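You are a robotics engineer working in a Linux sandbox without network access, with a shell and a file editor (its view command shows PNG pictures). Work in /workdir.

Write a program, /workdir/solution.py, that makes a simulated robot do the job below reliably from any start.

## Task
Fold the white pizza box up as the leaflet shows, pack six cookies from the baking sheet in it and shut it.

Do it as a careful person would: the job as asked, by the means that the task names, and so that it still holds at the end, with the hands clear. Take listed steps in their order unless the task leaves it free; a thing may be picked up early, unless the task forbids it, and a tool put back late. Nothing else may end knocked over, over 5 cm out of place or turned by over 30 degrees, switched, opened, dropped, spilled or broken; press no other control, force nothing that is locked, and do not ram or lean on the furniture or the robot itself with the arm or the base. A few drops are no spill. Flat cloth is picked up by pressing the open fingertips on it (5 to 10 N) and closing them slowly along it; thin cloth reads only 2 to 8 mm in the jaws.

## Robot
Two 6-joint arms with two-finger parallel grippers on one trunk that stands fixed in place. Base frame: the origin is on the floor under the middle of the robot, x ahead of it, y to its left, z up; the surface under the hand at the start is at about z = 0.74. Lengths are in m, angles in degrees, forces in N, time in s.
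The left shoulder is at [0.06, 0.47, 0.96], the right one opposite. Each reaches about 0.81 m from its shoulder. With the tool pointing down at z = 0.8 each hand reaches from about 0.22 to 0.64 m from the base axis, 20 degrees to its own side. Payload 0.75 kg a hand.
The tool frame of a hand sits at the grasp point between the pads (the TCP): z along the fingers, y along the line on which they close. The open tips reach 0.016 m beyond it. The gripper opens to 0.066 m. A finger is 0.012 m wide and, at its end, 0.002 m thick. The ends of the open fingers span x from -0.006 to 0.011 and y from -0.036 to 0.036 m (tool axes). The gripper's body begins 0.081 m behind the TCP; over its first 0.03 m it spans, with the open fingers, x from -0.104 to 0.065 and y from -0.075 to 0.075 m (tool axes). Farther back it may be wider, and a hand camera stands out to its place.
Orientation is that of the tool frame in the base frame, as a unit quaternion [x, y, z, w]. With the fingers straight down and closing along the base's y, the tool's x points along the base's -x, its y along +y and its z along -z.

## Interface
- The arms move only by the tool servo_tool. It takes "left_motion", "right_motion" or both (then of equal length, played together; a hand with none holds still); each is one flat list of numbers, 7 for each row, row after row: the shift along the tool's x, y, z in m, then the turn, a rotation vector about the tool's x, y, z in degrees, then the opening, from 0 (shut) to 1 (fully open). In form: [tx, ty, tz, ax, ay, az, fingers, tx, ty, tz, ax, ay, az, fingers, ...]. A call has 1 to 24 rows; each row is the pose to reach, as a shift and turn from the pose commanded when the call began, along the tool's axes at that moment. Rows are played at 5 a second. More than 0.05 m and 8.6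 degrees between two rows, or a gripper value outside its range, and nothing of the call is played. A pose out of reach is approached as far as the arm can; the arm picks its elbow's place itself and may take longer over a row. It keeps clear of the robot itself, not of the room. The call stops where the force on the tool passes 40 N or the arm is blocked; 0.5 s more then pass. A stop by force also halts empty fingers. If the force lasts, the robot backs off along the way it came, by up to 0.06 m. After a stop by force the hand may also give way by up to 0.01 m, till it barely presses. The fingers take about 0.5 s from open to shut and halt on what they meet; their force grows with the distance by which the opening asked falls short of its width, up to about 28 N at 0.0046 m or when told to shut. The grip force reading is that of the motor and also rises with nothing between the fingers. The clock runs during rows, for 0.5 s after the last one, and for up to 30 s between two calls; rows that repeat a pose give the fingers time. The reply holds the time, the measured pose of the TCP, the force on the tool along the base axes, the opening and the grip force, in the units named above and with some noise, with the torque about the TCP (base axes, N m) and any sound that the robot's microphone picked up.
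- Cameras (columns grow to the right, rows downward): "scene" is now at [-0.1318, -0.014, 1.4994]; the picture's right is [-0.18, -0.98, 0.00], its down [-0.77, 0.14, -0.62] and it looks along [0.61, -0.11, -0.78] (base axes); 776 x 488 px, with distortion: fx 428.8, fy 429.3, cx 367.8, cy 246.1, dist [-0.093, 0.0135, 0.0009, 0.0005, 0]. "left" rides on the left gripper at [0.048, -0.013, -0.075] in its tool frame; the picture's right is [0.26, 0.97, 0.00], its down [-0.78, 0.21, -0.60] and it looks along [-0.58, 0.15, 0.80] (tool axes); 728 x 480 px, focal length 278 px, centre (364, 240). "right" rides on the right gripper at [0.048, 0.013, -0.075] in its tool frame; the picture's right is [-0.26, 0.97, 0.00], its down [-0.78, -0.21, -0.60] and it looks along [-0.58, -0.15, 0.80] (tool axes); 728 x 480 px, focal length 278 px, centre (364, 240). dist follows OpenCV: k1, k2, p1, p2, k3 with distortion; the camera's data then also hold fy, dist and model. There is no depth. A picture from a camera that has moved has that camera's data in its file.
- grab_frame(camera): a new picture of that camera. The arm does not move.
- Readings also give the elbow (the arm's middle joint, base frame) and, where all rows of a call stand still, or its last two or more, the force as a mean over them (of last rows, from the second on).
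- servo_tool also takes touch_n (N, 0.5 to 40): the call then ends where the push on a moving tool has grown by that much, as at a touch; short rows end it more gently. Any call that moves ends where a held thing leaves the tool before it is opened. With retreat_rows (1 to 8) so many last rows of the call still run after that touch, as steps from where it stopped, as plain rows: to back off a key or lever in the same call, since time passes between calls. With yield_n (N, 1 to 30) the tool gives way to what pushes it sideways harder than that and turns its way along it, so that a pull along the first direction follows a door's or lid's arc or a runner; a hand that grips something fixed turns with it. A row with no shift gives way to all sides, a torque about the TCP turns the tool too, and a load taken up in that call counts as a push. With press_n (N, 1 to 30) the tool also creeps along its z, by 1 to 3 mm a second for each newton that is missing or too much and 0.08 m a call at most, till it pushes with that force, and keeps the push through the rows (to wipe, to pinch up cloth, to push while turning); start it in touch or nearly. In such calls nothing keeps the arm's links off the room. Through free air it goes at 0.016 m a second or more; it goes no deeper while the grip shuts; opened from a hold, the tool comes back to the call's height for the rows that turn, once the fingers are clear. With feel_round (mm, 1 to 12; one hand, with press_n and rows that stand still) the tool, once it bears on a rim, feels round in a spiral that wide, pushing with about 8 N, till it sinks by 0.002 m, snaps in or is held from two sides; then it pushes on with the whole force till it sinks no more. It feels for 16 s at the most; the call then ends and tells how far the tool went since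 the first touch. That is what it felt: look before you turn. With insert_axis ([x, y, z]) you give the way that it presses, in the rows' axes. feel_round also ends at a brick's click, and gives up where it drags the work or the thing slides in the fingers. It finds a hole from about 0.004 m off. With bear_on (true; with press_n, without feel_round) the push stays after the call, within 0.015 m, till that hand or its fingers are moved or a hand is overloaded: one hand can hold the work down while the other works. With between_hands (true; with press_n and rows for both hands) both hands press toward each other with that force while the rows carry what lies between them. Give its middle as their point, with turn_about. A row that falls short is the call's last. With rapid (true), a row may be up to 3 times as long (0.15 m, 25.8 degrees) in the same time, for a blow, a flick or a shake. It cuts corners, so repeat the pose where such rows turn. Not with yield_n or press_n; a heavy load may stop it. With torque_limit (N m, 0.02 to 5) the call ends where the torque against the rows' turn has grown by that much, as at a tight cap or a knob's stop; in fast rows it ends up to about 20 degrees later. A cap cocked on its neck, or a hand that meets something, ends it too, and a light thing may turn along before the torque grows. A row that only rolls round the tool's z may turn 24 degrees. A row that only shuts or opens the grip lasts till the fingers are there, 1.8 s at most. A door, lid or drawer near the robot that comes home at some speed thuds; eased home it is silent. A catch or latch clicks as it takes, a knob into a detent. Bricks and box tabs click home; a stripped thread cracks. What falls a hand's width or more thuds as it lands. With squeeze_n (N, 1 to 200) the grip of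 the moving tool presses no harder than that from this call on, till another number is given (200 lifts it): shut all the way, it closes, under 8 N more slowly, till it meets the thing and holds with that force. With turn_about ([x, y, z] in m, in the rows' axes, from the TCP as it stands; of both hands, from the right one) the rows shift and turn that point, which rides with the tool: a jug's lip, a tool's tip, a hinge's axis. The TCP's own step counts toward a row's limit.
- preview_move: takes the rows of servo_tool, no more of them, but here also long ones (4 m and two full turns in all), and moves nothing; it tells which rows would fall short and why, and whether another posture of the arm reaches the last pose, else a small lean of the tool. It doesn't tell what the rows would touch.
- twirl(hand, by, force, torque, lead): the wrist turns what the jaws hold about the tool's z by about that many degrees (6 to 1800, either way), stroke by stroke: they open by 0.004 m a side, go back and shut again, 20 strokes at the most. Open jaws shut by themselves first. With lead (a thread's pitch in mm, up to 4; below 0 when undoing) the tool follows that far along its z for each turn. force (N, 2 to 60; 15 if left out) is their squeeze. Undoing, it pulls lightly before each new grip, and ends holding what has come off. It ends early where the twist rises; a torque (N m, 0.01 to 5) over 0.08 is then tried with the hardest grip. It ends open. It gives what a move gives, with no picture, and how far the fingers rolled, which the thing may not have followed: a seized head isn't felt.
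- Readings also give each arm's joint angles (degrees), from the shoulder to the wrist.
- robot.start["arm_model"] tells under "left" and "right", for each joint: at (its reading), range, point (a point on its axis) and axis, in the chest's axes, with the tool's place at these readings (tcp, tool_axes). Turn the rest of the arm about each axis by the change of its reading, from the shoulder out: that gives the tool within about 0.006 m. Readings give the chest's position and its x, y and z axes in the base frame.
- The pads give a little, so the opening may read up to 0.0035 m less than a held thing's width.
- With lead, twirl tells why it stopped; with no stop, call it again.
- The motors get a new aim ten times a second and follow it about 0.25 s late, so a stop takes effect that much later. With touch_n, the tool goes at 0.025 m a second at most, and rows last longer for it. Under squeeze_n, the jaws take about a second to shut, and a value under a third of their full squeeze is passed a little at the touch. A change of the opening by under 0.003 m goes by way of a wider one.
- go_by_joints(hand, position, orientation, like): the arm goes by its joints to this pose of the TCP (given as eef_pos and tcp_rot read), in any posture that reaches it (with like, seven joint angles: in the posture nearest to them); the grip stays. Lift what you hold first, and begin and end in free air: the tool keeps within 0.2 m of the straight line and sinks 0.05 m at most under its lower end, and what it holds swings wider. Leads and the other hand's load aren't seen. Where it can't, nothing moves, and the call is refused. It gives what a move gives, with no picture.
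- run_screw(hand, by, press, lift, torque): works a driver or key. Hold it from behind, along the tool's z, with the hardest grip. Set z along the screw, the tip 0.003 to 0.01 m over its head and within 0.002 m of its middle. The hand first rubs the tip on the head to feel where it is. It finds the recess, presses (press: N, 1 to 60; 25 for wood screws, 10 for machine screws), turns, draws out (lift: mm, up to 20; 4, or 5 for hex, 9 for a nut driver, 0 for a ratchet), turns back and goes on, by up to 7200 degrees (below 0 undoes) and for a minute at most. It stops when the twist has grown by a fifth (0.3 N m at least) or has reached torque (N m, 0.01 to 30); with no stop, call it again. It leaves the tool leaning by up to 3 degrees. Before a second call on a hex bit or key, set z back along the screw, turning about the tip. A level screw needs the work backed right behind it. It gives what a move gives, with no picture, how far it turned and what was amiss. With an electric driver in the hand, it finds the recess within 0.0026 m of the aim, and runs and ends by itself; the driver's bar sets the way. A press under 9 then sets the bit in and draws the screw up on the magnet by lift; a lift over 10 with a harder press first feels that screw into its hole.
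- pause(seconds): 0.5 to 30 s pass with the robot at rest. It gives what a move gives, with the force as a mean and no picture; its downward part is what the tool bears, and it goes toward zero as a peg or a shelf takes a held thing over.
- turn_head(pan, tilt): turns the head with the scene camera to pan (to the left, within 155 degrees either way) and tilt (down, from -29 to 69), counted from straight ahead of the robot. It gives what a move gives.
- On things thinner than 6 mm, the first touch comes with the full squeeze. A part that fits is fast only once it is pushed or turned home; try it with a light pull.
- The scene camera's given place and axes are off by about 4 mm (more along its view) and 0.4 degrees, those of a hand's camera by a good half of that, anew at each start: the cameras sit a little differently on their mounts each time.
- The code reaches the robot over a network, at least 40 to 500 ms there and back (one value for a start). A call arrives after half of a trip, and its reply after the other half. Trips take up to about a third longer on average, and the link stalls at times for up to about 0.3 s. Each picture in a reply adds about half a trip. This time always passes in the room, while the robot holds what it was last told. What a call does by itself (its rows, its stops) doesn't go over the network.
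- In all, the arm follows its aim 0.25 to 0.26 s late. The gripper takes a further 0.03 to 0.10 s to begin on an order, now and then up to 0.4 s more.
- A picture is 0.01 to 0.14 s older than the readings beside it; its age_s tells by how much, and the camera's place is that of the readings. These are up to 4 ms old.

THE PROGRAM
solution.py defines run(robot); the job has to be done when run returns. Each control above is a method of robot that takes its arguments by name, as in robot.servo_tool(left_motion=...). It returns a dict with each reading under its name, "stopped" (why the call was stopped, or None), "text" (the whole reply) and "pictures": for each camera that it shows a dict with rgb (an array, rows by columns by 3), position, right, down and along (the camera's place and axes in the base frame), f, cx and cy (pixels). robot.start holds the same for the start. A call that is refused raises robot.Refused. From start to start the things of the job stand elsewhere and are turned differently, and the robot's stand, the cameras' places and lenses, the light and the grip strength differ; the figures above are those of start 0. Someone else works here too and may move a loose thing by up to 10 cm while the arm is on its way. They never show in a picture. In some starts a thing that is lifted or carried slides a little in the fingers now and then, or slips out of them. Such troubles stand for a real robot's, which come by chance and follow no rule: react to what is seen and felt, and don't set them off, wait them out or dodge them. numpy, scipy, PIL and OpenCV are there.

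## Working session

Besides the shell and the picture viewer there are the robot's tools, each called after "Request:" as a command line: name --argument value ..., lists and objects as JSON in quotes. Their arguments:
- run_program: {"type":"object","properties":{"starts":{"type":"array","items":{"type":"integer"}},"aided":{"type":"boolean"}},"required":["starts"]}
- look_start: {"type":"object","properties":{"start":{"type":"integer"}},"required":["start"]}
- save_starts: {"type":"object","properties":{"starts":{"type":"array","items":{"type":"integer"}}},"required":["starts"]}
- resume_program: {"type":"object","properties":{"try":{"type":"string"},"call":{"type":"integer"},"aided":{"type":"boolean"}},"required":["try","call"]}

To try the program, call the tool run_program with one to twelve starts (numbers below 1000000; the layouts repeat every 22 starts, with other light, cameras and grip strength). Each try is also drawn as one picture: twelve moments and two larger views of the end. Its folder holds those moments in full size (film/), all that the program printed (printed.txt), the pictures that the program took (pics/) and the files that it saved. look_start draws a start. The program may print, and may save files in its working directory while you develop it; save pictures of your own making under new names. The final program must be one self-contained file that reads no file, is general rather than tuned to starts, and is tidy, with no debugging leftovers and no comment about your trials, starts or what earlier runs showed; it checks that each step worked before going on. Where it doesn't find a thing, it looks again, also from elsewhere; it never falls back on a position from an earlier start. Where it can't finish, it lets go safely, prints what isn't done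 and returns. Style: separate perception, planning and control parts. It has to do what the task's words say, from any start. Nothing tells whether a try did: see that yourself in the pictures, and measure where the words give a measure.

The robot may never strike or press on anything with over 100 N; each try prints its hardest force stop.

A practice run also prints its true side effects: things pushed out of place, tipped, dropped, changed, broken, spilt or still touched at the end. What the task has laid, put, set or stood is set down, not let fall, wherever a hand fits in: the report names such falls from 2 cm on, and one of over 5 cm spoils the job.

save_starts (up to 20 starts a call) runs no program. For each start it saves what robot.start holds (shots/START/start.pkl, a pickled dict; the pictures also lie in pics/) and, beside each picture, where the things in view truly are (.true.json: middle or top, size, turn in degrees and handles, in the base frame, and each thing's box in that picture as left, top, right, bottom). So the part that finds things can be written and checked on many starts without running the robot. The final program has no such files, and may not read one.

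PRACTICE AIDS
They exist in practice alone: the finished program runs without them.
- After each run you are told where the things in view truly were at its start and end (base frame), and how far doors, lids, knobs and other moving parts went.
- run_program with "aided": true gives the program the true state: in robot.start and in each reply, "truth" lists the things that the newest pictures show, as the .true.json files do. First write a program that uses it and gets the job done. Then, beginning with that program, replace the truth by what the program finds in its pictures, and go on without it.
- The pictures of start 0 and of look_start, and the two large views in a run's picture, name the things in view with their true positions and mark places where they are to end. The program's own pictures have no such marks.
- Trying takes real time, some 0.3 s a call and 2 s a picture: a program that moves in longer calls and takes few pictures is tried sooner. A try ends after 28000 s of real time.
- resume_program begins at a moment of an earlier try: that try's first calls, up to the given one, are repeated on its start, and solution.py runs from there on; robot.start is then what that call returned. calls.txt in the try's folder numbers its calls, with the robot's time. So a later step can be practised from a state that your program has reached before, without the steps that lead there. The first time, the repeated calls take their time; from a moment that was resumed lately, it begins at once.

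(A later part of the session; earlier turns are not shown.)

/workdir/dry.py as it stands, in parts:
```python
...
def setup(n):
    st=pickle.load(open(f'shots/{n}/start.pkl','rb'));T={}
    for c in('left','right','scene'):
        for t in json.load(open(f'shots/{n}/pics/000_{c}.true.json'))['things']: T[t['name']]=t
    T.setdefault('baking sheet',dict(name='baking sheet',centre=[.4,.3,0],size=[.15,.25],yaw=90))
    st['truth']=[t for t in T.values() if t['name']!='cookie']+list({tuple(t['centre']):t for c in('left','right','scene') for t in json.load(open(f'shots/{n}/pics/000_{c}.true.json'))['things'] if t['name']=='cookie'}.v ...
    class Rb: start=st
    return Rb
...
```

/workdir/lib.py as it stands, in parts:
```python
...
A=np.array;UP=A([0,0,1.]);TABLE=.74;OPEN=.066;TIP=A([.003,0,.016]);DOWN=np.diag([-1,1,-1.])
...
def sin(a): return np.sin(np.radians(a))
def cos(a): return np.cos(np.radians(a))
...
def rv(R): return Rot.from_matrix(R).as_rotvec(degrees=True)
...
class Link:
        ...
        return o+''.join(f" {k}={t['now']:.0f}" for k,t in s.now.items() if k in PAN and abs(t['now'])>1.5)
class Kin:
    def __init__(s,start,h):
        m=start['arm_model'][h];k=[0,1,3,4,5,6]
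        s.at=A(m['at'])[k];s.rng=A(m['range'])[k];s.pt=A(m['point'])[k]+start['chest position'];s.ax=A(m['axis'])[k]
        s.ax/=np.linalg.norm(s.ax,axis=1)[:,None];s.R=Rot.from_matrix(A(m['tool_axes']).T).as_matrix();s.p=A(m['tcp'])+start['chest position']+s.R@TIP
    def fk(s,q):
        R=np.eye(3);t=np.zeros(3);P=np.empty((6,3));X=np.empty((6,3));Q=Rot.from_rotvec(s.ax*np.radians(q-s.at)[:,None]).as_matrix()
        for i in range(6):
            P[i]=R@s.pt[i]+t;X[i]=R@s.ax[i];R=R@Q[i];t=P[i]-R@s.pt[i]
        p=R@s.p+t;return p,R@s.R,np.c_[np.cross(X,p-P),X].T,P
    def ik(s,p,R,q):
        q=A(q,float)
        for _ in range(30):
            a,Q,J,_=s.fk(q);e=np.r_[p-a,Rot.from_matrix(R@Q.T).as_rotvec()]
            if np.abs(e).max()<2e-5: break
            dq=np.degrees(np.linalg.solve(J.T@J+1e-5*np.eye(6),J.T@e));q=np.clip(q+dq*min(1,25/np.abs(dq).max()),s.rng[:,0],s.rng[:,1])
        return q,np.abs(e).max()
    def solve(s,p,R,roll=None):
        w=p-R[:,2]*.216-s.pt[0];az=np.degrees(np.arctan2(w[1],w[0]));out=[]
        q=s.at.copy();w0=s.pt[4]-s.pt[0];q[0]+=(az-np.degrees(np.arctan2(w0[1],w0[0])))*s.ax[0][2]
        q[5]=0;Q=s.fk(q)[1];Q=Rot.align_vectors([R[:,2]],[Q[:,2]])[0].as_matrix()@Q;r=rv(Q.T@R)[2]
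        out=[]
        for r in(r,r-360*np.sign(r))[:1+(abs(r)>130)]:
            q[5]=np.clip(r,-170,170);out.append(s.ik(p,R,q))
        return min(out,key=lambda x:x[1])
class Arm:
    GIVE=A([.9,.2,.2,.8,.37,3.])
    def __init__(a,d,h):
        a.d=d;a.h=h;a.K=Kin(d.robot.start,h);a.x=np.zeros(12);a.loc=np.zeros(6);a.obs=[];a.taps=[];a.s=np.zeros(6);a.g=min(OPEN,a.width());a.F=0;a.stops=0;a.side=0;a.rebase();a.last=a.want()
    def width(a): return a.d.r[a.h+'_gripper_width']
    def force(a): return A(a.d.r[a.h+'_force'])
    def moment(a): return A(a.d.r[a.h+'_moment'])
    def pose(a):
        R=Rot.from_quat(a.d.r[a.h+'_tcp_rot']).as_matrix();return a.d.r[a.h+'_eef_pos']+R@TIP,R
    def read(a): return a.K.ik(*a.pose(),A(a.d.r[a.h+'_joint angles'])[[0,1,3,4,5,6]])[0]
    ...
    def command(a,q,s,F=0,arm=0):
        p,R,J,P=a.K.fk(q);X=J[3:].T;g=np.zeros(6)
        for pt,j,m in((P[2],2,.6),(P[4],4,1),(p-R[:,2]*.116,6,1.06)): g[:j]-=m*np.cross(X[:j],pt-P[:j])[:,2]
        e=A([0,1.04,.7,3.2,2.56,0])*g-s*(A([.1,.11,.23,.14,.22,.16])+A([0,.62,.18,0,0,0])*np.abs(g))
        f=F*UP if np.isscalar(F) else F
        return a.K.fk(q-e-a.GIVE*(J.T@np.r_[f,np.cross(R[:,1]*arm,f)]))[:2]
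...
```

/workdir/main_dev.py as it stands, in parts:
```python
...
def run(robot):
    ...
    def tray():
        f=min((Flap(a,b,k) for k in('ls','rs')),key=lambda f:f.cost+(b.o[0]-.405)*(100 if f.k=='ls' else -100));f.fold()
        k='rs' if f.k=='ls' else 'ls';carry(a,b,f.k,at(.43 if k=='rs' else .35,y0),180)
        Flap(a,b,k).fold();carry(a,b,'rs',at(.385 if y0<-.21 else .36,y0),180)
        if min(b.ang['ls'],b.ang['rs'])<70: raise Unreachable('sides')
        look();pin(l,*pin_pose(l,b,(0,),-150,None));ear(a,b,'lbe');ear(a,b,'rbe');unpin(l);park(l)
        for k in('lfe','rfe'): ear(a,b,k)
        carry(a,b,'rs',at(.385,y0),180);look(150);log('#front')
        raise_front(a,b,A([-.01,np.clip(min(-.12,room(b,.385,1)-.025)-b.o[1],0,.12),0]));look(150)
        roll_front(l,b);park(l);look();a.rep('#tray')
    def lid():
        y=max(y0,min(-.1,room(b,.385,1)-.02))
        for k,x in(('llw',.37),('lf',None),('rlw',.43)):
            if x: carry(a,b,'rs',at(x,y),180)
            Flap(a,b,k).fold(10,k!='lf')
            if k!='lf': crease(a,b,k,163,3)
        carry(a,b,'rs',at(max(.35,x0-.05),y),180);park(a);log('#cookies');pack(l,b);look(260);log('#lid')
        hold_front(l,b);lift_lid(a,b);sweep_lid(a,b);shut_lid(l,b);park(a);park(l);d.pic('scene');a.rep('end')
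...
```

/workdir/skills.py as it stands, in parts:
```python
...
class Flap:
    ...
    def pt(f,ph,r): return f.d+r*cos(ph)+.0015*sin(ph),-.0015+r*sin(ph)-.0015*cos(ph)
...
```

```bash
cd /workdir; python3 - <<'E'
s=open('lib.py').read()
a=s.index("class Kin:");b=s.index("class Arm:")
s=s[:a]+'''import math
def ry(a): c,s=math.cos(a),math.sin(a);return A([[c,0,s],[0,1,0],[-s,0,c]])
def rz(a): c,s=math.cos(a),math.sin(a);return A([[c,-s,0],[s,c,0],[0,0,1]])
def cross(a,b): return a[...,[1,2,0]]*b[...,[2,0,1]]-a[...,[2,0,1]]*b[...,[1,2,0]]
class Kin:
    U=A([.0595,0,.3]);T=A([0,0,.1997])+TIP
    def __init__(s,start,h):
        m=start['arm_model'][h];k=[0,1,3,4,5,6];s.rng=A(m['range'])[k];s.pt=A(m['point'])[k]+start['chest position'];s.S=s.pt[1];s.sg=A([1,1,1,1,1,1.])
        if h=='left': s.sg[[0,3,5]]=-1
    def fk(s,q):
        q=np.radians(q*s.sg);R1=rz(q[0]);E=s.S+R1@(ry(q[1])@s.U);R3=R1@ry(q[1]+q[2]);W=E+R3[:,2]*.3;R4=R3@rz(q[3]);R=R4@ry(q[4])@rz(q[5]);p=W+R@s.T
        P=A([s.S,s.S,E,W-R3[:,2]*.1,W,W+R[:,2]*.1047]);X=A([UP,R1[:,1],R1[:,1],R3[:,2],R4[:,1],R[:,2]])*s.sg[:,None]
        return p,R,np.concatenate([cross(X,p-P),X],1).T,P
    def ik(s,p,R,q=None):
        w=p-R@s.T-s.S;r=math.hypot(w[0],w[1]);D=math.hypot(r,w[2]);L=math.hypot(.0595,.3);k=math.atan2(.0595,.3);e=max(0,D-L-.2999,.06-D);D=min(max(D,.06),L+.2999)
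        q0=math.atan2(w[1],w[0]);q1=math.atan2(r,w[2])-math.acos((L*L+D*D-.09)/(2*L*D))-k;q2=k+math.pi-math.acos((L*L+.09-D*D)/(.6*L))
        M=(rz(q0)@ry(q1+q2)).T@R;o=np.degrees([q0,q1,q2,math.atan2(M[1,2],M[0,2]),math.acos(min(1,M[2,2])),math.atan2(M[2,1],-M[2,0])])*s.sg
        if q is not None: o[3::2]+=360*np.round((q[3::2]-o[3::2])/360)
        c=np.clip(o,s.rng[:,0],s.rng[:,1]);return c,e+np.abs(c-o).max()*.0174
    def solve(s,p,R): return s.ik(p,R)
'''+s[b:]
s=s.replace("np.cross(X[:j],pt-P[:j])","cross(X[:j],pt-P[:j])")
open('lib.py','w').write(s)
E
cat > t13.py <<'E'
from dry import *
Rb=setup(6);d=Link(Rb)
for h in('left','right'):
    a=Arm(d,h);print(a.read(),d.r[h+'_joint angles'],a.K.fk(a.read())[0]-a.pose()[0],rv(a.K.fk(a.read())[1].T@a.pose()[1]))
E
python3 t13.py; time python3 dry.py 0 10 21 14 2 7| grep -v '^touch\|^calib\|^  \|^placed'
```

```text
[43.1837 18.0431 83.1506 -0.0278 79.6161 42.9597] [43.2, 18.1, 0.0, 83.1, 0.0, 79.7, 42.9] [-0.  0.  0.] [ 0. -0. -0.]
[59.8933  9.5422 75.9277  0.2076 95.3135 59.6819] [59.9, 9.6, 0.0, 75.9, 0.2, 95.4, 59.6] [ 0.  0. -0.] [ 0.  0. -0.]
== 0
#front
roll 3 ('rs', 0.03, 1, 20) (0, 0.05, 1, 0)
#cookies
#lid
== 10
#front
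roll 3 ('rs', 0.03, 1, 20) (0, 0.05, 1, 0)
#cookies
#lid
== 21
#front
roll 3 ('rs', 0.03, 1, 20) (0, 0.05, 1, 0)
#cookies
#lid
== 14
#front
roll 3 ('rs', 0.03, 1, 20) (0, 0.05, 1, 0)
#cookies
#lid
== 2
STRAIN rs 20 (-0.06, 1)
#front
roll 3 ('rs', 0.03, 1, 20) (0, 0.05, 1, 0)
#cookies
#lid
== 7
#front
roll 3 ('rs', 0.03, 1, 20) (0, 0.05, 1, 0)
#cookies
#lid
real	0m22.489s
user	0m22.609s
sys	0m0.080s
```

```bash
cd /workdir; sed -i "s/carry(a,b,'rs',at(.385,y0),180);look(150)/carry(a,b,'rs',at(max(.385,x0-.04),y0),180);look(150)/; s/(('llw',.37),/(('llw',max(.37,x0-.08)),/" main_dev.py; cp main_dev.py solution.py; python3 dry.py 7 0| grep -v '^touch\|^calib\|^  \|^placed'
```

```text
== 7
#front
roll 3 ('rs', 0.03, 1, 20) (0, 0.05, 1, 0)
#cookies
#lid
== 0
#front
roll 3 ('rs', 0.03, 1, 20) (0, 0.05, 1, 0)
#cookies
#lid
```

Request:
run_program --starts '[0,10,21,14,7]' --aided true

```text
start 0: the program ran to its end; ended at 1002 s after 581 calls; force stops 3, the hardest at 58 N; side effects: none; picture: runs/055_start0/film.png
truly, at the start (base frame, m): white pizza box middle [0.443, -0.223, 0.741], turned -161.0 degrees; cookie middle [0.407, 0.16, 0.753], turned -161.0 degrees; white pizza box inside top [0.443, -0.225, 0.743], turned -161.0 degrees; cookie middle [0.338, 0.068, 0.753], turned 149.0 degrees; cookie middle [0.489, 0.172, 0.753], turned -61.0 degrees; cookie middle [0.501, 0.093, 0.753], turned -11.0 degrees; cookie middle [0.419, 0.081, 0.753], turned -111.0 degrees; cookie middle [0.326, 0.148, 0.753], turned 99.0 degrees; white pizza box right front ear middle [0.288, -0.142, 0.741], turned to -0.0 degrees (shut 90.0, open 0.0); white pizza box front wall middle [0.402, -0.104, 0.741], turned to -0.0 degrees (shut 90.0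, open 0.0); white pizza box wall top middle [0.393, -0.078, 0.741], turned to -0.0 degrees (shut 90.0, open 0.0); white pizza box inner wall middle [0.385, -0.053, 0.741], turned to 0.0 degrees (shut 90.0, open 0.0); white pizza box right side middle [0.329, -0.262, 0.741], turned to 0.0 degrees (shut 90.0, open 0.0); baking sheet middle [0.413, 0.12, 0.742], turned -81.0 degrees; white pizza box left front ear middle [0.516, -0.064, 0.741], turned to -0.0 degrees (shut 90.0, open 0.0); white pizza box left side middle [0.557, -0.184, 0.741], turned to 0.0 degrees (shut 90.0, open 0.0)
truly, at the end (base frame, m): white pizza box middle [0.39, -0.108, 0.741], turned -180.0 degrees; cookie middle [0.44, -0.145, 0.752], turned 126.0 degrees; white pizza box inside top [0.39, -0.11, 0.743], turned -180.0 degrees; cookie middle [0.333, -0.14, 0.752], turned -174.0 degrees; cookie middle [0.385, -0.161, 0.752], turned -34.0 degrees; cookie middle [0.391, -0.104, 0.752], turned 90.0 degrees; cookie middle [0.442, -0.072, 0.752], turned -174.0 degrees; cookie middle [0.337, -0.07, 0.752], turned -44.0 degrees; white pizza box right lid wing middle [0.301, -0.358, 0.76], turned to 92.1 degrees (shut 90.0, open 0.0); white pizza box lid flap middle [0.393, -0.464, 0.756], turned to 47.7 degrees (shut 90.0, open 0.0); white pizza box lid middle [0.392, -0.354, 0.741], turned to -0.0 degrees (shut 90.0, open 0.0); white pizza box right back ear middle [0.317, -0.206, 0.77], turned to 90.9 degrees (shut 90.0, open 0.0); white pizza box left lid wing middle [0.483, -0.357, 0.76], turned to 94.6 degrees (shut 90.0, open 0.0); white pizza box back wall middle [0.391, -0.234, 0.741], turned to 0.0 degrees (shut 90.0, open 0.0); white pizza box left back ear middle [0.466, -0.208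, 0.77], turned to 84.2 degrees (shut 90.0, open 0.0); stand pillar middle [0.566, 0.302, 0.789], turned -90.0 degrees
truly, parts that move: white pizza box right front ear turns from 90 (shut) to 0 (open) degrees: -0 at the start, -0.6 to 155.8 on the way, 87.8 at the end; white pizza box front wall turns from 90 (shut) to 0 (open) degrees: -0 at the start, -0.6 to 90.6 on the way, 19.2 at the end; white pizza box wall top turns from 90 (shut) to 0 (open) degrees: -0 at the start, -0.4 to 96.9 on the way, 51.4 at the end; white pizza box inner wall turns from 90 (shut) to 0 (open) degrees: 0 at the start, 0 to 65.4 on the way, 34.6 at the end; white pizza box right side turns from 90 (shut) to 0 (open) degrees: 0 at the start, 0 to 134.5 on the way, 80.2 at the end; white pizza box left front ear turns from 90 (shut) to 0 (open) degrees: -0 at the start, -1.3 to 156.9 on the way, 88.4 at the end; white pizza box left side turns from 90 (shut) to 0 (open) degrees: 0 at the start, 0 to 135 on the way, 79.8 at the end; white pizza box back wall turns from 90 (shut) to 0 (open) degrees: -0 at the start, -0.9 to 3.2 on the way, 0 at the end

start 10: the program ran to its end; ended at 1005 s after 597 calls; force stops 1, the hardest at 54 N; side effects: none; picture: runs/055_start10/film.png
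truly, at the start (base frame, m): white pizza box middle [0.413, -0.247, 0.741], turned 149.0 degrees; cookie middle [0.528, 0.15, 0.753], turned -70.0 degrees; white pizza box inside top [0.412, -0.248, 0.743], turned 149.0 degrees; cookie middle [0.446, 0.07, 0.753], turned -120.0 degrees; cookie middle [0.364, 0.15, 0.753], turned 90.0 degrees; cookie middle [0.364, 0.07, 0.753], turned 140.0 degrees; cookie middle [0.446, 0.15, 0.753], turned -170.0 degrees; cookie middle [0.528, 0.07, 0.753], turned -20.0 degrees; baking sheet middle [0.446, 0.11, 0.742], turned -90.0 degrees; white pizza box right side middle [0.31, -0.185, 0.741], turned to 0.0 degrees (shut 90.0, open 0.0); white pizza box right front ear middle [0.375, -0.076, 0.741], turned to 0.0 degrees (shut 90.0, open 0.0); white pizza box front wall middle [0.478, -0.139, 0.741], turned to -0.0 degrees (shut 90.0, open 0.0); white pizza box wall top middle [0.492, -0.115, 0.741], turned to -0.0 degrees (shut 90.0, open 0.0); white pizza box right back ear middle [0.246, -0.293, 0.741], turned to 0.0 degrees (shut 90.0, open 0.0); white pizza box inner wall middle [0.505, -0.092, 0.741], turned to 0.0 degrees (shut 90.0, open 0.0); stand pillar middle [0.566, 0.302, 0.789], turned -90.0 degrees
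truly, at the end (base frame, m): white pizza box middle [0.363, -0.104, 0.741], turned 179.0 degrees; cookie middle [0.419, -0.133, 0.752], turned -133.0 degrees; white pizza box inside top [0.363, -0.106, 0.743], turned 179.0 degrees; cookie middle [0.308, -0.133, 0.752], turned 81.0 degrees; cookie middle [0.364, -0.154, 0.752], turned -24.0 degrees; cookie middle [0.361, -0.091, 0.752], turned -96.0 degrees; cookie middle [0.421, -0.065, 0.752], turned 106.0 degrees; cookie middle [0.314, -0.063, 0.752], turned -174.0 degrees; white pizza box right lid wing middle [0.27, -0.353, 0.76], turned to 94.3 degrees (shut 90.0, open 0.0); white pizza box lid flap middle [0.36, -0.46, 0.756], turned to 48.3 degrees (shut 90.0, open 0.0); white pizza box lid middle [0.361, -0.35, 0.741], turned to -0.0 degrees (shut 90.0, open 0.0); white pizza box left lid wing middle [0.451, -0.354, 0.76], turned to 94.3 degrees (shut 90.0, open 0.0); white pizza box right back ear middle [0.289, -0.2, 0.769], turned to 94.2 degrees (shut 90.0, open 0.0); white pizza box back wall middle [0.362, -0.23, 0.741], turned to 0.0 degrees (shut 90.0, open 0.0); white pizza box left back ear middle [0.437, -0.205, 0.77], turned to 85.1 degrees (shut 90.0, open 0.0); stand pillar middle [0.566, 0.302, 0.789], turned -90.0 degrees
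truly, parts that move: white pizza box right side turns from 90 (shut) to 0 (open) degrees: 0 at the start, 0 to 135.7 on the way, 80.9 at the end; white pizza box right front ear turns from 90 (shut) to 0 (open) degrees: 0 at the start, -1.8 to 157.6 on the way, 88.2 at the end; white pizza box front wall turns from 90 (shut) to 0 (open) degrees: -0 at the start, -0.5 to 89.9 on the way, 20 at the end; white pizza box wall top turns from 90 (shut) to 0 (open) degrees: -0 at the start, -0.4 to 97.9 on the way, 51.7 at the end; white pizza box right back ear turns from 90 (shut) to 0 (open) degrees: 0 at the start, -1.9 to 161.7 on the way, 94.2 at the end; white pizza box inner wall turns from 90 (shut) to 0 (open) degrees: 0 at the start, 0 to 60.2 on the way, 31.3 at the end; white pizza box left side turns from 90 (shut) to 0 (open) degrees: 0 at the start, 0 to 134.5 on the way, 79.6 at the end; white pizza box left front ear turns from 90 (shut) to 0 (open) degrees: -0 at the start, -0.5 to 161.8 on the way, 87.2 at the end

start 21: the program ran to its end; ended at 977 s after 586 calls; force stops 2, the hardest at 44 N; side effects: cookie sheet was pushed out of place; picture: runs/055_start21/film.png
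truly, at the start (base frame, m): white pizza box middle [0.382, -0.201, 0.741], turned 147.0 degrees; cookie middle [0.334, 0.082, 0.753], turned -91.0 degrees; white pizza box inside top [0.381, -0.203, 0.743], turned 147.0 degrees; cookie middle [0.383, 0.185, 0.753], turned 119.0 degrees; cookie middle [0.356, 0.263, 0.753], turned 19.0 degrees; cookie middle [0.28, 0.236, 0.753], turned 69.0 degrees; cookie middle [0.307, 0.159, 0.753], turned 169.0 degrees; cookie middle [0.41, 0.108, 0.753], turned -141.0 degrees; baking sheet middle [0.345, 0.172, 0.742], turned -161.0 degrees; stand pillar middle [0.516, 0.302, 0.789], turned -90.0 degrees; stand pillar middle [0.568, 0.302, 0.789], turned -90.0 degrees; white pizza box right side middle [0.28, -0.136, 0.741], turned to 0.0 degrees (shut 90.0, open 0.0); white pizza box right front ear middle [0.349, -0.029, 0.741], turned to -0.0 degrees (shut 90.0, open 0.0); white pizza box front wall middle [0.45, -0.095, 0.741], turned to -0.0 degrees (shut 90.0, open 0.0); white pizza box wall top middle [0.464, -0.072, 0.741], turned to -0.0 degrees (shut 90.0, open 0.0); pink ice cream ball middle [0.526, 0.39, 0.771], turned -20.0 degrees
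truly, at the end (base frame, m): white pizza box middle [0.336, -0.06, 0.741], turned -177.0 degrees; cookie middle [0.392, -0.085, 0.752], turned -94.0 degrees; white pizza box inside top [0.336, -0.062, 0.743], turned -177.0 degrees; cookie middle [0.287, -0.095, 0.752], turned 153.0 degrees; cookie middle [0.337, -0.111, 0.752], turned 177.0 degrees; cookie middle [0.39, -0.018, 0.752], turned 81.0 degrees; cookie middle [0.28, -0.024, 0.752], turned 35.0 degrees; cookie middle [0.37, 0.201, 0.753], turned 117.0 degrees; white pizza box lid flap middle [0.352, -0.411, 0.766], turned to 61.1 degrees (shut 90.0, open 0.0); white pizza box right lid wing middle [0.255, -0.313, 0.765], turned to 89.6 degrees (shut 90.0, open 0.0); white pizza box lid middle [0.347, -0.306, 0.746], turned to -1.6 degrees (shut 90.0, open 0.0); white pizza box left lid wing middle [0.437, -0.305, 0.765], turned to 95.6 degrees (shut 90.0, open 0.0); baking sheet middle [0.365, 0.263, 0.742], turned -164.0 degrees; white pizza box right back ear middle [0.266, -0.16, 0.77], turned to 92.3 degrees (shut 90.0, open 0.0); white pizza box back wall middle [0.342, -0.185, 0.743], turned to 3.0 degrees (shut 90.0, open 0.0); stand pillar middle [0.516, 0.302, 0.789], turned -90.0 degrees
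truly, parts that move: white pizza box right side turns from 90 (shut) to 0 (open) degrees: 0 at the start, 0 to 134.6 on the way, 80.2 at the end; white pizza box right front ear turns from 90 (shut) to 0 (open) degrees: -0 at the start, -0.4 to 159.4 on the way, 88 at the end; white pizza box front wall turns from 90 (shut) to 0 (open) degrees: -0 at the start, -0.1 to 90.7 on the way, 28.9 at the end; white pizza box wall top turns from 90 (shut) to 0 (open) degrees: -0 at the start, -0.1 to 97.8 on the way, 49.5 at the end; white pizza box inner wall turns from 90 (shut) to 0 (open) degrees: 0 at the start, 0 to 62.1 on the way, 31.1 at the end; white pizza box left side turns from 90 (shut) to 0 (open) degrees: 0 at the start, 0 to 134.1 on the way, 79.3 at the end; white pizza box left front ear turns from 90 (shut) to 0 (open) degrees: -0 at the start, -0.2 to 164.3 on the way, 88.2 at the end; white pizza box back wall turns from 90 (shut) to 0 (open) degrees: -0 at the start, -0.9 to 19.7 on the way, 3 at the end

start 14: the program crashed; ended at 50 s after 24 calls; force stops 0; side effects: none; picture: runs/055_start14/film.png
truly, at the start (base frame, m): white pizza box middle [0.366, -0.183, 0.741], turned 149.0 degrees; cookie middle [0.462, 0.171, 0.753], turned -24.0 degrees; white pizza box inside top [0.365, -0.185, 0.743], turned 149.0 degrees; cookie middle [0.304, 0.261, 0.753], turned 86.0 degrees; cookie middle [0.467, 0.251, 0.753], turned -74.0 degrees; cookie middle [0.38, 0.176, 0.753], turned -124.0 degrees; cookie middle [0.298, 0.182, 0.753], turned 136.0 degrees; cookie middle [0.386, 0.256, 0.753], turned -174.0 degrees; white pizza box right side middle [0.263, -0.12, 0.741], turned to 0.0 degrees (shut 90.0, open 0.0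); white pizza box right front ear middle [0.33, -0.011, 0.741], turned to 0.0 degrees (shut 90.0, open 0.0); white pizza box front wall middle [0.431, -0.076, 0.741], turned to -0.0 degrees (shut 90.0, open 0.0); white pizza box wall top middle [0.446, -0.052, 0.741], turned to -0.0 degrees (shut 90.0, open 0.0); white pizza box inner wall middle [0.46, -0.029, 0.741], turned to 0.0 degrees (shut 90.0, open 0.0); stand pillar middle [0.516, 0.352, 0.789], turned -90.0 degrees; white pizza box back wall middle [0.3, -0.29, 0.741], turned to -0.0 degrees (shut 90.0, open 0.0); stand pillar middle [0.568, 0.352, 0.789], turned -90.0 degrees
truly, at the end (base frame, m): white pizza box middle [0.366, -0.183, 0.742], turned 149.0 degrees; cookie middle [0.462, 0.171, 0.753], turned -24.0 degrees; white pizza box inside top [0.365, -0.184, 0.743], turned 149.0 degrees; cookie middle [0.304, 0.261, 0.753], turned 86.0 degrees; cookie middle [0.467, 0.251, 0.753], turned -74.0 degrees; cookie middle [0.38, 0.176, 0.753], turned -124.0 degrees; cookie middle [0.298, 0.182, 0.753], turned 136.0 degrees; cookie middle [0.386, 0.256, 0.753], turned -174.0 degrees; white pizza box lid middle [0.238, -0.393, 0.741], turned to -0.0 degrees (shut 90.0, open 0.0); white pizza box left lid wing middle [0.33, -0.454, 0.741], turned to -0.0 degrees (shut 90.0, open 0.0); white pizza box back wall middle [0.3, -0.29, 0.741], turned to 0.0 degrees (shut 90.0, open 0.0); white pizza box lid flap middle [0.177, -0.492, 0.741], turned to 0.0 degrees (shut 90.0, open 0.0); white pizza box left back ear middle [0.403, -0.352, 0.742], turned to 0.1 degrees (shut 90.0, open 0.0); white pizza box right lid wing middle [0.141, -0.338, 0.741], turned to -0.0 degrees (shut 90.0, open 0.0); white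 pizza box right back ear middle [0.198, -0.227, 0.742], turned to 0.1 degrees (shut 90.0, open 0.0); stand pillar middle [0.516, 0.352, 0.789], turned -90.0 degrees
truly, parts that move: white pizza box right side turns from 90 (shut) to 0 (open) degrees: 0 at the start, 0 to 0 on the way, 0 at the end; white pizza box right front ear turns from 90 (shut) to 0 (open) degrees: 0 at the start, 0 to 0 on the way, 0 at the end; white pizza box front wall turns from 90 (shut) to 0 (open) degrees: -0 at the start, -0 to -0 on the way, -0 at the end; white pizza box wall top turns from 90 (shut) to 0 (open) degrees: -0 at the start, -0 to 0.3 on the way, 0.3 at the end; white pizza box inner wall turns from 90 (shut) to 0 (open) degrees: 0 at the start, 0 to 0 on the way, -0 at the end; white pizza box back wall turns from 90 (shut) to 0 (open) degrees: -0 at the start, -0 to 0.1 on the way, 0 at the end; white pizza box left side turns from 90 (shut) to 0 (open) degrees: 0 at the start, 0 to 0 on the way, 0 at the end; white pizza box left front ear turns from 90 (shut) to 0 (open) degrees: -0 at the start, -0 to -0 on the way, 0 at the end
Traceback (most recent call last):
  File "solution.py", line 4, in run
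    d,b,a,l=begin(robot);VARIANT[0]=0 if b.o[0]<.4 else 1 if b.o[1]>-.23 else 2;x0,y0=b.o[:2];y0=min(y0,-.185,room(b,.385,0)-.02);at=lambda x,y:A([x,y,b.o[2]])
                                                                                                              ~~~~^^^^^^^^^^
  File "/workdir/skills.py", line 124, in room
    t=b.d.seen['baking sheet'];R=rot('z',t['yaw'])[:2,:2];sx,sy=A(t['size'][:2])/2;u=np.linspace(-1,1,30)[:,None]
      ~~~~~~~~^^^^^^^^^^^^^^^^
KeyError: 'baking sheet'

start 7: the program ran to its end; ended at 568 s after 318 calls; force stops 1, the hardest at 40 N; side effects: none; picture: runs/055_start7/film.png
truly, at the start (base frame, m): white pizza box middle [0.468, -0.193, 0.741], turned 178.0 degrees; cookie middle [0.363, 0.145, 0.753], turned 140.0 degrees; white pizza box inside top [0.467, -0.194, 0.743], turned 178.0 degrees; cookie middle [0.446, 0.225, 0.753], turned -170.0 degrees; cookie middle [0.527, 0.145, 0.753], turned -20.0 degrees; cookie middle [0.528, 0.225, 0.753], turned -70.0 degrees; cookie middle [0.364, 0.225, 0.753], turned 90.0 degrees; cookie middle [0.445, 0.145, 0.753], turned -120.0 degrees; white pizza box right front ear middle [0.351, -0.061, 0.741], turned to -0.0 degrees (shut 90.0, open 0.0); white pizza box wall top middle [0.473, -0.039, 0.741], turned to -0.0 degrees (shut 90.0, open 0.0); white pizza box inner wall middle [0.474, -0.013, 0.741], turned to 0.0 degrees (shut 90.0, open 0.0); white pizza box front wall middle [0.472, -0.067, 0.741], turned to -0.0 degrees (shut 90.0, open 0.0); white pizza box right side middle [0.347, -0.188, 0.741], turned to 0.0 degrees (shut 90.0, open 0.0); baking sheet middle [0.445, 0.185, 0.742], turned -90.0 degrees; white pizza box left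 front ear middle [0.592, -0.069, 0.741], turned to -0.0 degrees (shut 90.0, open 0.0); white pizza box right back ear middle [0.343, -0.314, 0.741], turned to 0.0 degrees (shut 90.0, open 0.0)
truly, at the end (base frame, m): white pizza box middle [0.473, -0.114, 0.742], turned -158.0 degrees; cookie middle [0.363, 0.145, 0.753], turned 140.0 degrees; white pizza box inside top [0.474, -0.116, 0.743], turned -158.0 degrees; cookie middle [0.446, 0.225, 0.753], turned -170.0 degrees; cookie middle [0.527, 0.145, 0.753], turned -20.0 degrees; cookie middle [0.528, 0.225, 0.753], turned -70.0 degrees; cookie middle [0.364, 0.225, 0.753], turned 90.0 degrees; cookie middle [0.445, 0.145, 0.753], turned -120.0 degrees; white pizza box lid middle [0.566, -0.342, 0.741], turned to 0.0 degrees (shut 90.0, open 0.0); white pizza box right front ear middle [0.37, -0.05, 0.77], turned to 89.6 degrees (shut 90.0, open 0.0); white pizza box inner wall middle [0.43, -0.008, 0.798], turned to 50.3 degrees (shut 90.0, open 0.0); white pizza box wall top middle [0.423, 0.01, 0.781], turned to 44.1 degrees (shut 90.0, open 0.0); white pizza box back wall middle [0.521, -0.23, 0.742], turned to -0.0 degrees (shut 90.0, open 0.0); white pizza box front wall middle [0.429, -0.005, 0.759], turned to 47.9 degrees (shut 90.0, open 0.0); white pizza box right lid wing middle [0.464, -0.387, 0.742], turned to 0.4 degrees (shut 90.0, open 0.0); white pizza box right back ear middle [0.441, -0.23, 0.77], turned to 95.4 degrees (shut 90.0, open 0.0)
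truly, parts that move: white pizza box right front ear turns from 90 (shut) to 0 (open) degrees: -0 at the start, -0.3 to 161.5 on the way, 89.6 at the end; white pizza box wall top turns from 90 (shut) to 0 (open) degrees: -0 at the start, -0.8 to 81.5 on the way, 44.1 at the end; white pizza box inner wall turns from 90 (shut) to 0 (open) degrees: 0 at the start, 0 to 88.1 on the way, 50.3 at the end; white pizza box front wall turns from 90 (shut) to 0 (open) degrees: -0 at the start, -0.2 to 89.6 on the way, 47.9 at the end; white pizza box right side turns from 90 (shut) to 0 (open) degrees: 0 at the start, 0 to 134.3 on the way, 82.4 at the end; white pizza box left front ear turns from 90 (shut) to 0 (open) degrees: -0 at the start, -1 to 160.3 on the way, 88.2 at the end; white pizza box right back ear turns from 90 (shut) to 0 (open) degrees: 0 at the start, -0.3 to 161.6 on the way, 95.4 at the end; white pizza box left side turns from 90 (shut) to 0 (open) degrees: 0 at the start, -0.1 to 134.6 on the way, 88.5 at the end
```

```bash
cd /workdir; for n in 0 10 21 14 7; do ./lg 055_start$n | grep -v ' top [0-9]\|ear \|wring\|pin l\|carried\| mid \|crease\| top r' | cut -c1-130 | tail -n 14; done
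```

```text
547 sweep (22, 90) 90 r F [-4 -2 -1] w 0.0 0 box[390 -108] -179 iw=54 fw=8 wt=83 rfe=88 lfe=88 rs=80 ls=80
549 sweep (22, 90) 138 r F [-5 -3 0] w 0.0 0 box[390 -108] -179 iw=53 fw=8 wt=83 rfe=88 lfe=88 lbe=84 ls=80
553 took (15, 0, 45, -1) l F [4 -8 -1] w 50.2 0 box[390 -108] -180 iw=37 rfe=88 lbe=84 ls=80 wt=56 fw=24 rs=80 lfe=88
557 stop r F [-2 -1 3] w 59.7 0 box[390 -108] -180 rbe=91 lbe=84 iw=37 rfe=88 rs=80 rlw=92
559 tuck 4 l F [2 -1 2] w 50.2 0 box[390 -108] -180 rbe=91 lbe=84 iw=37 rfe=88 fw=24 rs=80
561 tuck 6 l F [-4 8 1] w 50.2 0 box[390 -108] -180 rbe=91 rfe=88 iw=37 lbe=84 fw=24 rs=80
563 tuck 7 l F [1 -2 2] w 50.2 0 box[390 -108] -180 rbe=91 rfe=88 iw=37 lbe=84 fw=24 rs=80 lfe=88
565 tuck 8 l F [2 -1 2] w 50.2 0 box[390 -108] -180 rbe=91 rfe=88 iw=37 fw=24 rs=80 lbe=84 lfe=88
567 tuck 9 l F [5 -8 -2] w 50.2 0 box[390 -108] -180 rbe=91 rfe=88 iw=37 fw=24 lbe=84 rs=80 lfe=88
569 tuck 11 l F [0 -0 2] w 50.2 0 box[390 -108] -180 rfe=88 rbe=91 iw=37 fw=18 lbe=84 rs=80 lfe=88
571 tuck 12 l F [0 0 2] w 50.2 0 box[390 -108] -180 rfe=88 rbe=91 iw=36 fw=15 lbe=84 rs=80 lfe=88
575 let go l F [1 -2 -2] w 50.4 0 box[390 -108] -180 rbe=91 lbe=84 rfe=88 iw=35 rs=80 wt=51
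578 free l F [1 -1 -3] w 50.4 0 box[390 -108] -180 rbe=91 rfe=88 iw=35 wt=51 fw=19 lbe=84 rlw=92
581 end r F [2 0 0] w 59.7 0 box[390 -108] -180 rlw=92 lf=48 rbe=91 llw=95 lbe=84
562 sweep (22, 90) 90 r F [-4 -2 -0] w 0.1 0 box[363 -104] 179 iw=48 fw=8 wt=86 rfe=88 lfe=87 rs=81 ls=80
564 sweep (22, 90) 138 r F [-3 -3 1] w 0.1 0 box[363 -104] 179 iw=48 fw=9 wt=85 rfe=88 lfe=87 lbe=85 ls=80
568 took (15, 0, 45, -1) l F [4 -5 0] w 50.1 0 box[363 -104] 179 iw=34 rfe=88 lbe=85 ls=80 wt=57 fw=24 rs=81 lfe=87
573 stop r F [-2 -1 2] w 59.9 0 box[363 -104] 179 rbe=93 lbe=85 iw=34 rfe=88 rs=81 wt=57
575 tuck 4 l F [1 -0 2] w 50.1 0 box[363 -104] 179 rbe=93 lbe=85 iw=34 rfe=88 wt=57 fw=24 rs=81
577 tuck 6 l F [-2 6 1] w 50.1 0 box[363 -104] 179 rbe=93 rfe=88 iw=34 lbe=85 fw=24 rs=81 wt=57
579 tuck 7 l F [-1 0 2] w 50.1 0 box[363 -104] 179 rbe=94 rfe=88 iw=34 lbe=85 fw=24 rs=81 wt=57
581 tuck 8 l F [0 -1 2] w 50.1 0 box[363 -104] 179 rbe=94 rfe=88 iw=34 fw=24 lbe=85 wt=57 rs=81
583 tuck 9 l F [4 -7 -1] w 50.1 0 box[363 -104] 179 rbe=94 rfe=88 iw=34 fw=24 wt=57 lbe=85 rs=81
585 tuck 11 l F [-0 -2 3] w 50.1 0 box[363 -104] 179 rfe=88 rbe=94 iw=34 fw=19 wt=56 lbe=85 rs=81
587 tuck 12 l F [1 -1 3] w 50.1 0 box[363 -104] 179 rfe=88 rbe=94 iw=33 fw=15 wt=54 lbe=85 rs=81
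591 let go l F [0 0 -4] w 50.1 0 box[363 -104] 179 rbe=94 lbe=85 iw=31 rfe=88 wt=52 rs=81 fw=20
594 free l F [1 -2 -3] w 50.1 0 box[363 -104] 179 rbe=94 iw=31 rfe=88 wt=52 fw=20 lbe=85 rlw=94
597 end r F [3 2 -0] w 59.9 0 box[363 -104] 179 rlw=94 lf=48 llw=94 rbe=94 lbe=85
551 sweep (38, 90) 99 r F [-4 -2 0] w 0.1 8 box[336 -60] -177 iw=35 fw=34 lfe=88 wt=57 rfe=88 ls=79 rs=80 lbe=85
553 sweep (38, 90) 138 r F [-3 -3 1] w 0.1 8 box[336 -60] -177 iw=35 fw=34 lfe=88 wt=57 rfe=88 ls=79 lbe=85 rs=80
557 took (15, 0, 45, -1) l F [0 -1 2] w 50.7 0 box[336 -60] -177 iw=35 lbe=85 ls=79 rfe=88 wt=57 fw=34 bw=3 rs=80
562 stop r F [1 1 -1] w 60.5 0 box[336 -60] -177 bw=3 rbe=92 lbe=85 iw=35 rfe=88 rs=80 rlw=90
564 tuck 4 l F [-0 -1 2] w 50.7 0 box[336 -60] -177 bw=3 rbe=92 iw=35 lbe=85 rfe=88 fw=34 rs=80
566 tuck 6 l F [-3 5 0] w 50.7 0 box[336 -60] -177 bw=3 rbe=92 rfe=88 iw=35 lbe=85 fw=34 rs=80
568 tuck 7 l F [0 -1 2] w 50.7 0 box[336 -60] -177 bw=3 rbe=92 rfe=88 iw=35 fw=34 lbe=85 rs=80 lfe=88
570 tuck 8 l F [1 -1 2] w 50.7 0 box[336 -60] -177 bw=3 rbe=92 rfe=88 iw=35 fw=34 rs=80 lbe=85 lfe=88
572 tuck 9 l F [2 -6 -2] w 50.7 0 box[336 -60] -177 bw=3 rbe=92 rfe=88 iw=35 fw=34 lbe=85 rs=80 lfe=88
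574 tuck 11 l F [0 -1 3] w 50.5 0 box[336 -60] -177 bw=3 rbe=92 rfe=88 iw=36 fw=20 lbe=85 rs=80 lfe=88
576 tuck 12 l F [1 -1 2] w 50.5 0 box[336 -60] -177 rfe=88 bw=3 rbe=92 iw=34 fw=16 lbe=85 rs=80 lfe=88
580 let go l F [-0 0 -3] w 50.5 0 box[336 -60] -177 bw=3 rbe=92 iw=31 lbe=85 rfe=88 wt=50 fw=29 rs=80
583 free l F [1 -1 -3] w 50.5 0 box[336 -60] -177 iw=31 rbe=92 rfe=88 bw=3 wt=50 fw=29 lbe=85 rlw=90
586 end r F [3 1 0] w 60.5 0 box[336 -60] -177 lf=61 rlw=90 l=-2 llw=96 rbe=92 bw=3
== /workdir/runs/055_start14
      ~~~~~~~~^^^^^^^^^^^^^^^^
KeyError: 'baking sheet'
291 open l F [0 0 3] w 35.7 1 box[419 -122] 179 rfe=90 rs=92 fw=88 iw=82 wt=74 rbe=96 lfe=89
SHORT right hand out of reach, approached as far as the arm can: row 1 (row 1: the arm would meet the other arm; short by 0.033 m 
294 front done l F [0 0 -18] w 39.8 0 box[420 -112 747] -179 t2 rs=90 rfe=90 wt=60 iw=64 fw=83 rbe=96 lfe=89
STOP row 4 left the force on the tool passed i
SHORT right hand out of reach, approached as far as the arm can: row 1 (row 1: the arm would meet the other arm; short by 0.01 m a
297 #tray r F [4 3 -8] w 1.8 33 box[418 -112 752] -180 t4 rs=90 rfe=90 wt=56 rbe=96 iw=62 fw=74 bw=-3 lbe=86
SHORT right hand out of reach, approached as far as the arm can: row 1 (row 1: the arm would meet the other arm; short by 0.048 m 
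SHORT right hand out of reach, approached as far as the arm can: row 1 (row 1: the arm would meet the other arm; short by 0.012 m 
SHORT right hand out of reach, approached as far as the arm can: row 1 (row 1: the arm would meet the other arm; short by 0.013 m 
SHORT right hand out of reach, approached as far as the arm can: row 1 (row 1: the arm would meet the other arm; short by 0.01 m a
SHORT right hand out of reach, approached as far as the arm can: row 1 (row 1: the arm would meet the other arm; short by 0.006 m 
SHORT right hand out of reach, approached as far as the arm can: row 1 (row 1: the arm would meet the other arm; short by 0.046 m 
.W(t,OPEN,N=N*.8),hold=1);shs=[];Fs=[]
lib.Unreachable: right 0.029 [20.3 70.8 23.3 -0.4 87.1 -84.5] [0.644 -0.261 0.747]
```

```bash
cd /workdir; for n in 0 10 21 7; do ./lg 055_start$n | sed -n '/front rest/,/#tray/p' | cut -c1-170 | sed -E 's/ [lr][bf]e=[0-9]+//g'; done; ./lg 054_start0 | sed -n '/front rest/,/#tray/p' | sed -E 's/ [lr][bf]e=[0-9]+//g'
```

```text
218 front rest l F [4 -5 -3] w 66.2 0 box[400 -120] 180 rs=80 fw=44
roll 3 ('rs', 0.03, 1, 20) (0, 0.05, 1, 0)
227 held r F [2 4 17] w 2.0 28 box[400 -119] 180 rs=92 fw=44 ls=79
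232 shut l F [-3 5 11] w 15.9 18 box[400 -120] 180 rs=92 wt=95 iw=65 fw=89
239 top (-0.07, 30, 15, 1) r F [6 3 31] w 0.0 19 box[413 -111] -178 wt=95 iw=65 fw=89 ls=90 rs=90
242 open l F [-0 -0 2] w 35.1 0 box[413 -111] -178 iw=52 fw=89 wt=97 rs=90 ls=90
245 front done l F [4 -7 -2] w 39.9 0 box[411 -105] -179 iw=37 ls=80 wt=57 fw=50 rs=80
248 #tray r F [5 2 -0] w 0.0 20 box[411 -105] -179 ls=80
234 front rest l F [3 -6 -2] w 66.2 0 box[381 -130] 179 rs=81 fw=41
roll 3 ('rs', 0.03, 1, 20) (0, 0.05, 1, 0)
243 held r F [1 2 11] w 1.8 33 box[380 -130] 178 rs=92 fw=41 ls=79
248 shut l F [-6 12 22] w 13.1 29 box[380 -130] 178 rs=92 wt=98 fw=90 iw=59 ls=90
255 top (-0.07, 30, 15, 1) r F [3 2 28] w 0.0 26 box[406 -118] -179 wt=98 fw=90 iw=60 ls=90 rs=91
258 open l F [-1 3 3] w 35.2 0 box[406 -118] -179 iw=52 fw=90 wt=98 rs=91 ls=90
261 front done l F [0 -0 -4] w 41.1 3 box[402 -107 782] -179 t9 ls=89 iw=51 fw=87 wt=85 rs=89
STOP row 7 left the held thing left the tool; 
264 #tray r F [5 2 -0] w 0.0 26 box[404 -86] 170 iw=33 wt=57
226 front rest l F [4 -5 -2] w 65.7 0 box[381 -121] 180 rs=80 fw=44
roll 3 ('rs', 0.03, 1, 20) (0, 0.05, 1, 0)
235 held r F [-2 -1 15] w 2.2 21 box[379 -121] 180 rs=92 fw=44 ls=80
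240 shut l F [6 -5 11] w 16.5 18 box[378 -120] -180 rs=92 wt=98 iw=61 fw=89 ls=90
247 top (-0.07, 30, 15, 1) r F [5 3 32] w 0.0 17 box[384 -111] -178 wt=97 iw=62 fw=89 ls=90 rs=92
250 open l F [0 0 1] w 35.0 1 box[383 -109] -179 iw=52 fw=89 wt=97 rs=91 ls=90
253 front done l F [3 -5 -2] w 39.6 0 box[380 -105] -179 iw=35 ls=80 wt=57 fw=50 rs=80
256 #tray r F [5 2 -1] w 0.0 17 box[380 -105] -179 ls=80
268 front rest l F [4 -5 -3] w 65.4 0 box[426 -124] 178 rs=80 fw=44
roll 3 ('rs', 0.03, 1, 20) (0, 0.05, 1, 0)
277 held r F [-2 -3 16] w 2.1 33 box[423 -123] 179 rs=92 fw=44 ls=78
282 shut l F [4 -3 16] w 12.3 33 box[423 -123] 179 rs=92 wt=81 iw=86 fw=89 ls=89
SHORT right hand out of reach, approached as far as the arm can: row 1 (row 1: the arm would meet the other arm; short by 0.016 m and 2.0 degrees)
SHORT right hand out of reach, approached as far as the arm can: row 1 (row 1: the arm would meet the other arm; short by 0.007 m and 1.0 degrees)
SHORT right hand out of reach, approached as far as the arm can: row 1 (row 1: the arm would meet the other arm; short by 0.024 m and 1.0 degrees)
SHORT right hand out of reach, approached as far as the arm can: row 1 (row 1: the arm would meet the other arm; short by 0.031 m and 2.0 degrees)
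SHORT right hand out of reach, approached as far as the arm can: row 1 (row 1: the arm would meet the other arm; short by 0.031 m and 2.0 degrees)
288 top (-0.07, 30, 15, 1) r F [2 2 1] w 2.0 33 box[421 -125] 178 rs=92 wt=79 iw=88 fw=89
291 open l F [0 0 3] w 35.7 1 box[419 -122] 179 rs=92 fw=88 iw=82 wt=74
SHORT right hand out of reach, approached as far as the arm can: row 1 (row 1: the arm would meet the other arm; short by 0.033 m and 2.0 degrees)
294 front done l F [0 0 -18] w 39.8 0 box[420 -112 747] -179 t2 rs=90 wt=60 iw=64 fw=83
STOP row 4 left the force on the tool passed i
SHORT right hand out of reach, approached as far as the arm can: row 1 (row 1: the arm would meet the other arm; short by 0.01 m and 0.0 degrees)
297 #tray r F [4 3 -8] w 1.8 33 box[418 -112 752] -180 t4 rs=90 wt=56 iw=62 fw=74 bw=-3
221 front rest l F [2 -4 -2] w 65.9 0 box[380 -122] -180 rs=80 fw=44
roll 3 ('rs', 0.03, 1, 20) (0, 0.05, 1, 0)
230 held r F [0 2 12] w 2.0 28 box[380 -121] -180 rs=92 fw=44 ls=79
233 roll l F [-4 4 1] w 29.2 0 box[380 -121] -180 rs=92 iw=2 wt=3 fw=86
235 roll l F [-3 5 5] w 60.3 0 box[380 -121] -180 rs=92 iw=14 wt=27 fw=91
237 roll l F [-1 3 5] w 60.7 2 box[380 -121] -180 rs=92 wt=59 iw=25 fw=90
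239 roll l F [-1 4 9] w 47.4 2 box[380 -121] -180 rs=92 wt=81 iw=37 fw=81
241 roll l F [-0 3 3] w 27.8 2 box[379 -121] -180 rs=92 fw=88 iw=83 wt=77 ls=90
243 roll l F [-2 3 -0] w 9.9 13 box[378 -119] -179 rs=92 iw=109 fw=90 wt=70 ls=88
245 shut l F [-5 7 1] w 8.4 26 box[378 -119] -179 rs=92 iw=110 fw=90 wt=70 ls=88
254 top (-0.07, 30, 15, 1) r F [-4 -3 16] w 0.2 19 box[387 -116] -179 iw=111 fw=90 wt=69 ls=88 rs=92
256 top (-0.07, 30, 15, 1) r F [-9 -8 23] w 0.2 19 box[388 -116 743] -179 t1 iw=100 fw=90 wt=80 ls=89 rs=91
258 top (-0.07, 30, 15, 1) r F [-10 -10 28] w 0.2 20 box[388 -116 743] -179 t1 iw=100 fw=90 wt=80 ls=89 rs=91
260 S 5 l F [-0 2 1] w 9.1 6 box[388 -116 743] -179 t1 iw=99 fw=90 wt=81 ls=89 rs=91
262 S 3 l F [-3 7 -0] w 9.6 4 box[388 -115 743] -179 t1 iw=95 fw=90 wt=85 ls=89 rs=91
264 S 1.5 l F [-3 6 0] w 9.6 4 box[388 -115] -179 iw=92 fw=90 wt=89 ls=89 rs=91
266 open l F [-0 2 0] w 19.6 0 box[388 -115] -179 iw=87 fw=90 wt=92 ls=89 rs=91
268 open l F [-0 2 -0] w 34.5 0 box[388 -115] -179 iw=85 fw=90 wt=94 ls=90 rs=91
270 N 14 l F [-0 2 0] w 34.5 0 box[388 -115 743] -179 t1 iw=85 fw=89 wt=94 ls=90 rs=91
272 N 6 l F [-1 1 0] w 34.5 0 box[388 -115 744] -179 t1 iw=85 fw=89 wt=94 ls=90 rs=91
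274 N 0 l F [-0 1 0] w 34.5 0 box[388 -115 744] -179 t1 iw=85 fw=89 wt=94 ls=90 rs=91
276 off l F [-1 1 -0] w 34.5 0 box[388 -115] -179 iw=85 fw=89 wt=94 ls=90 rs=91
278 front done l F [1 -1 -2] w 39.4 0 box[388 -115] -179 wt=94 ls=90 fw=89 iw=85 rs=91
281 #tray r F [5 2 -1] w 0.2 20 box[388 -115] -179 ls=90
```

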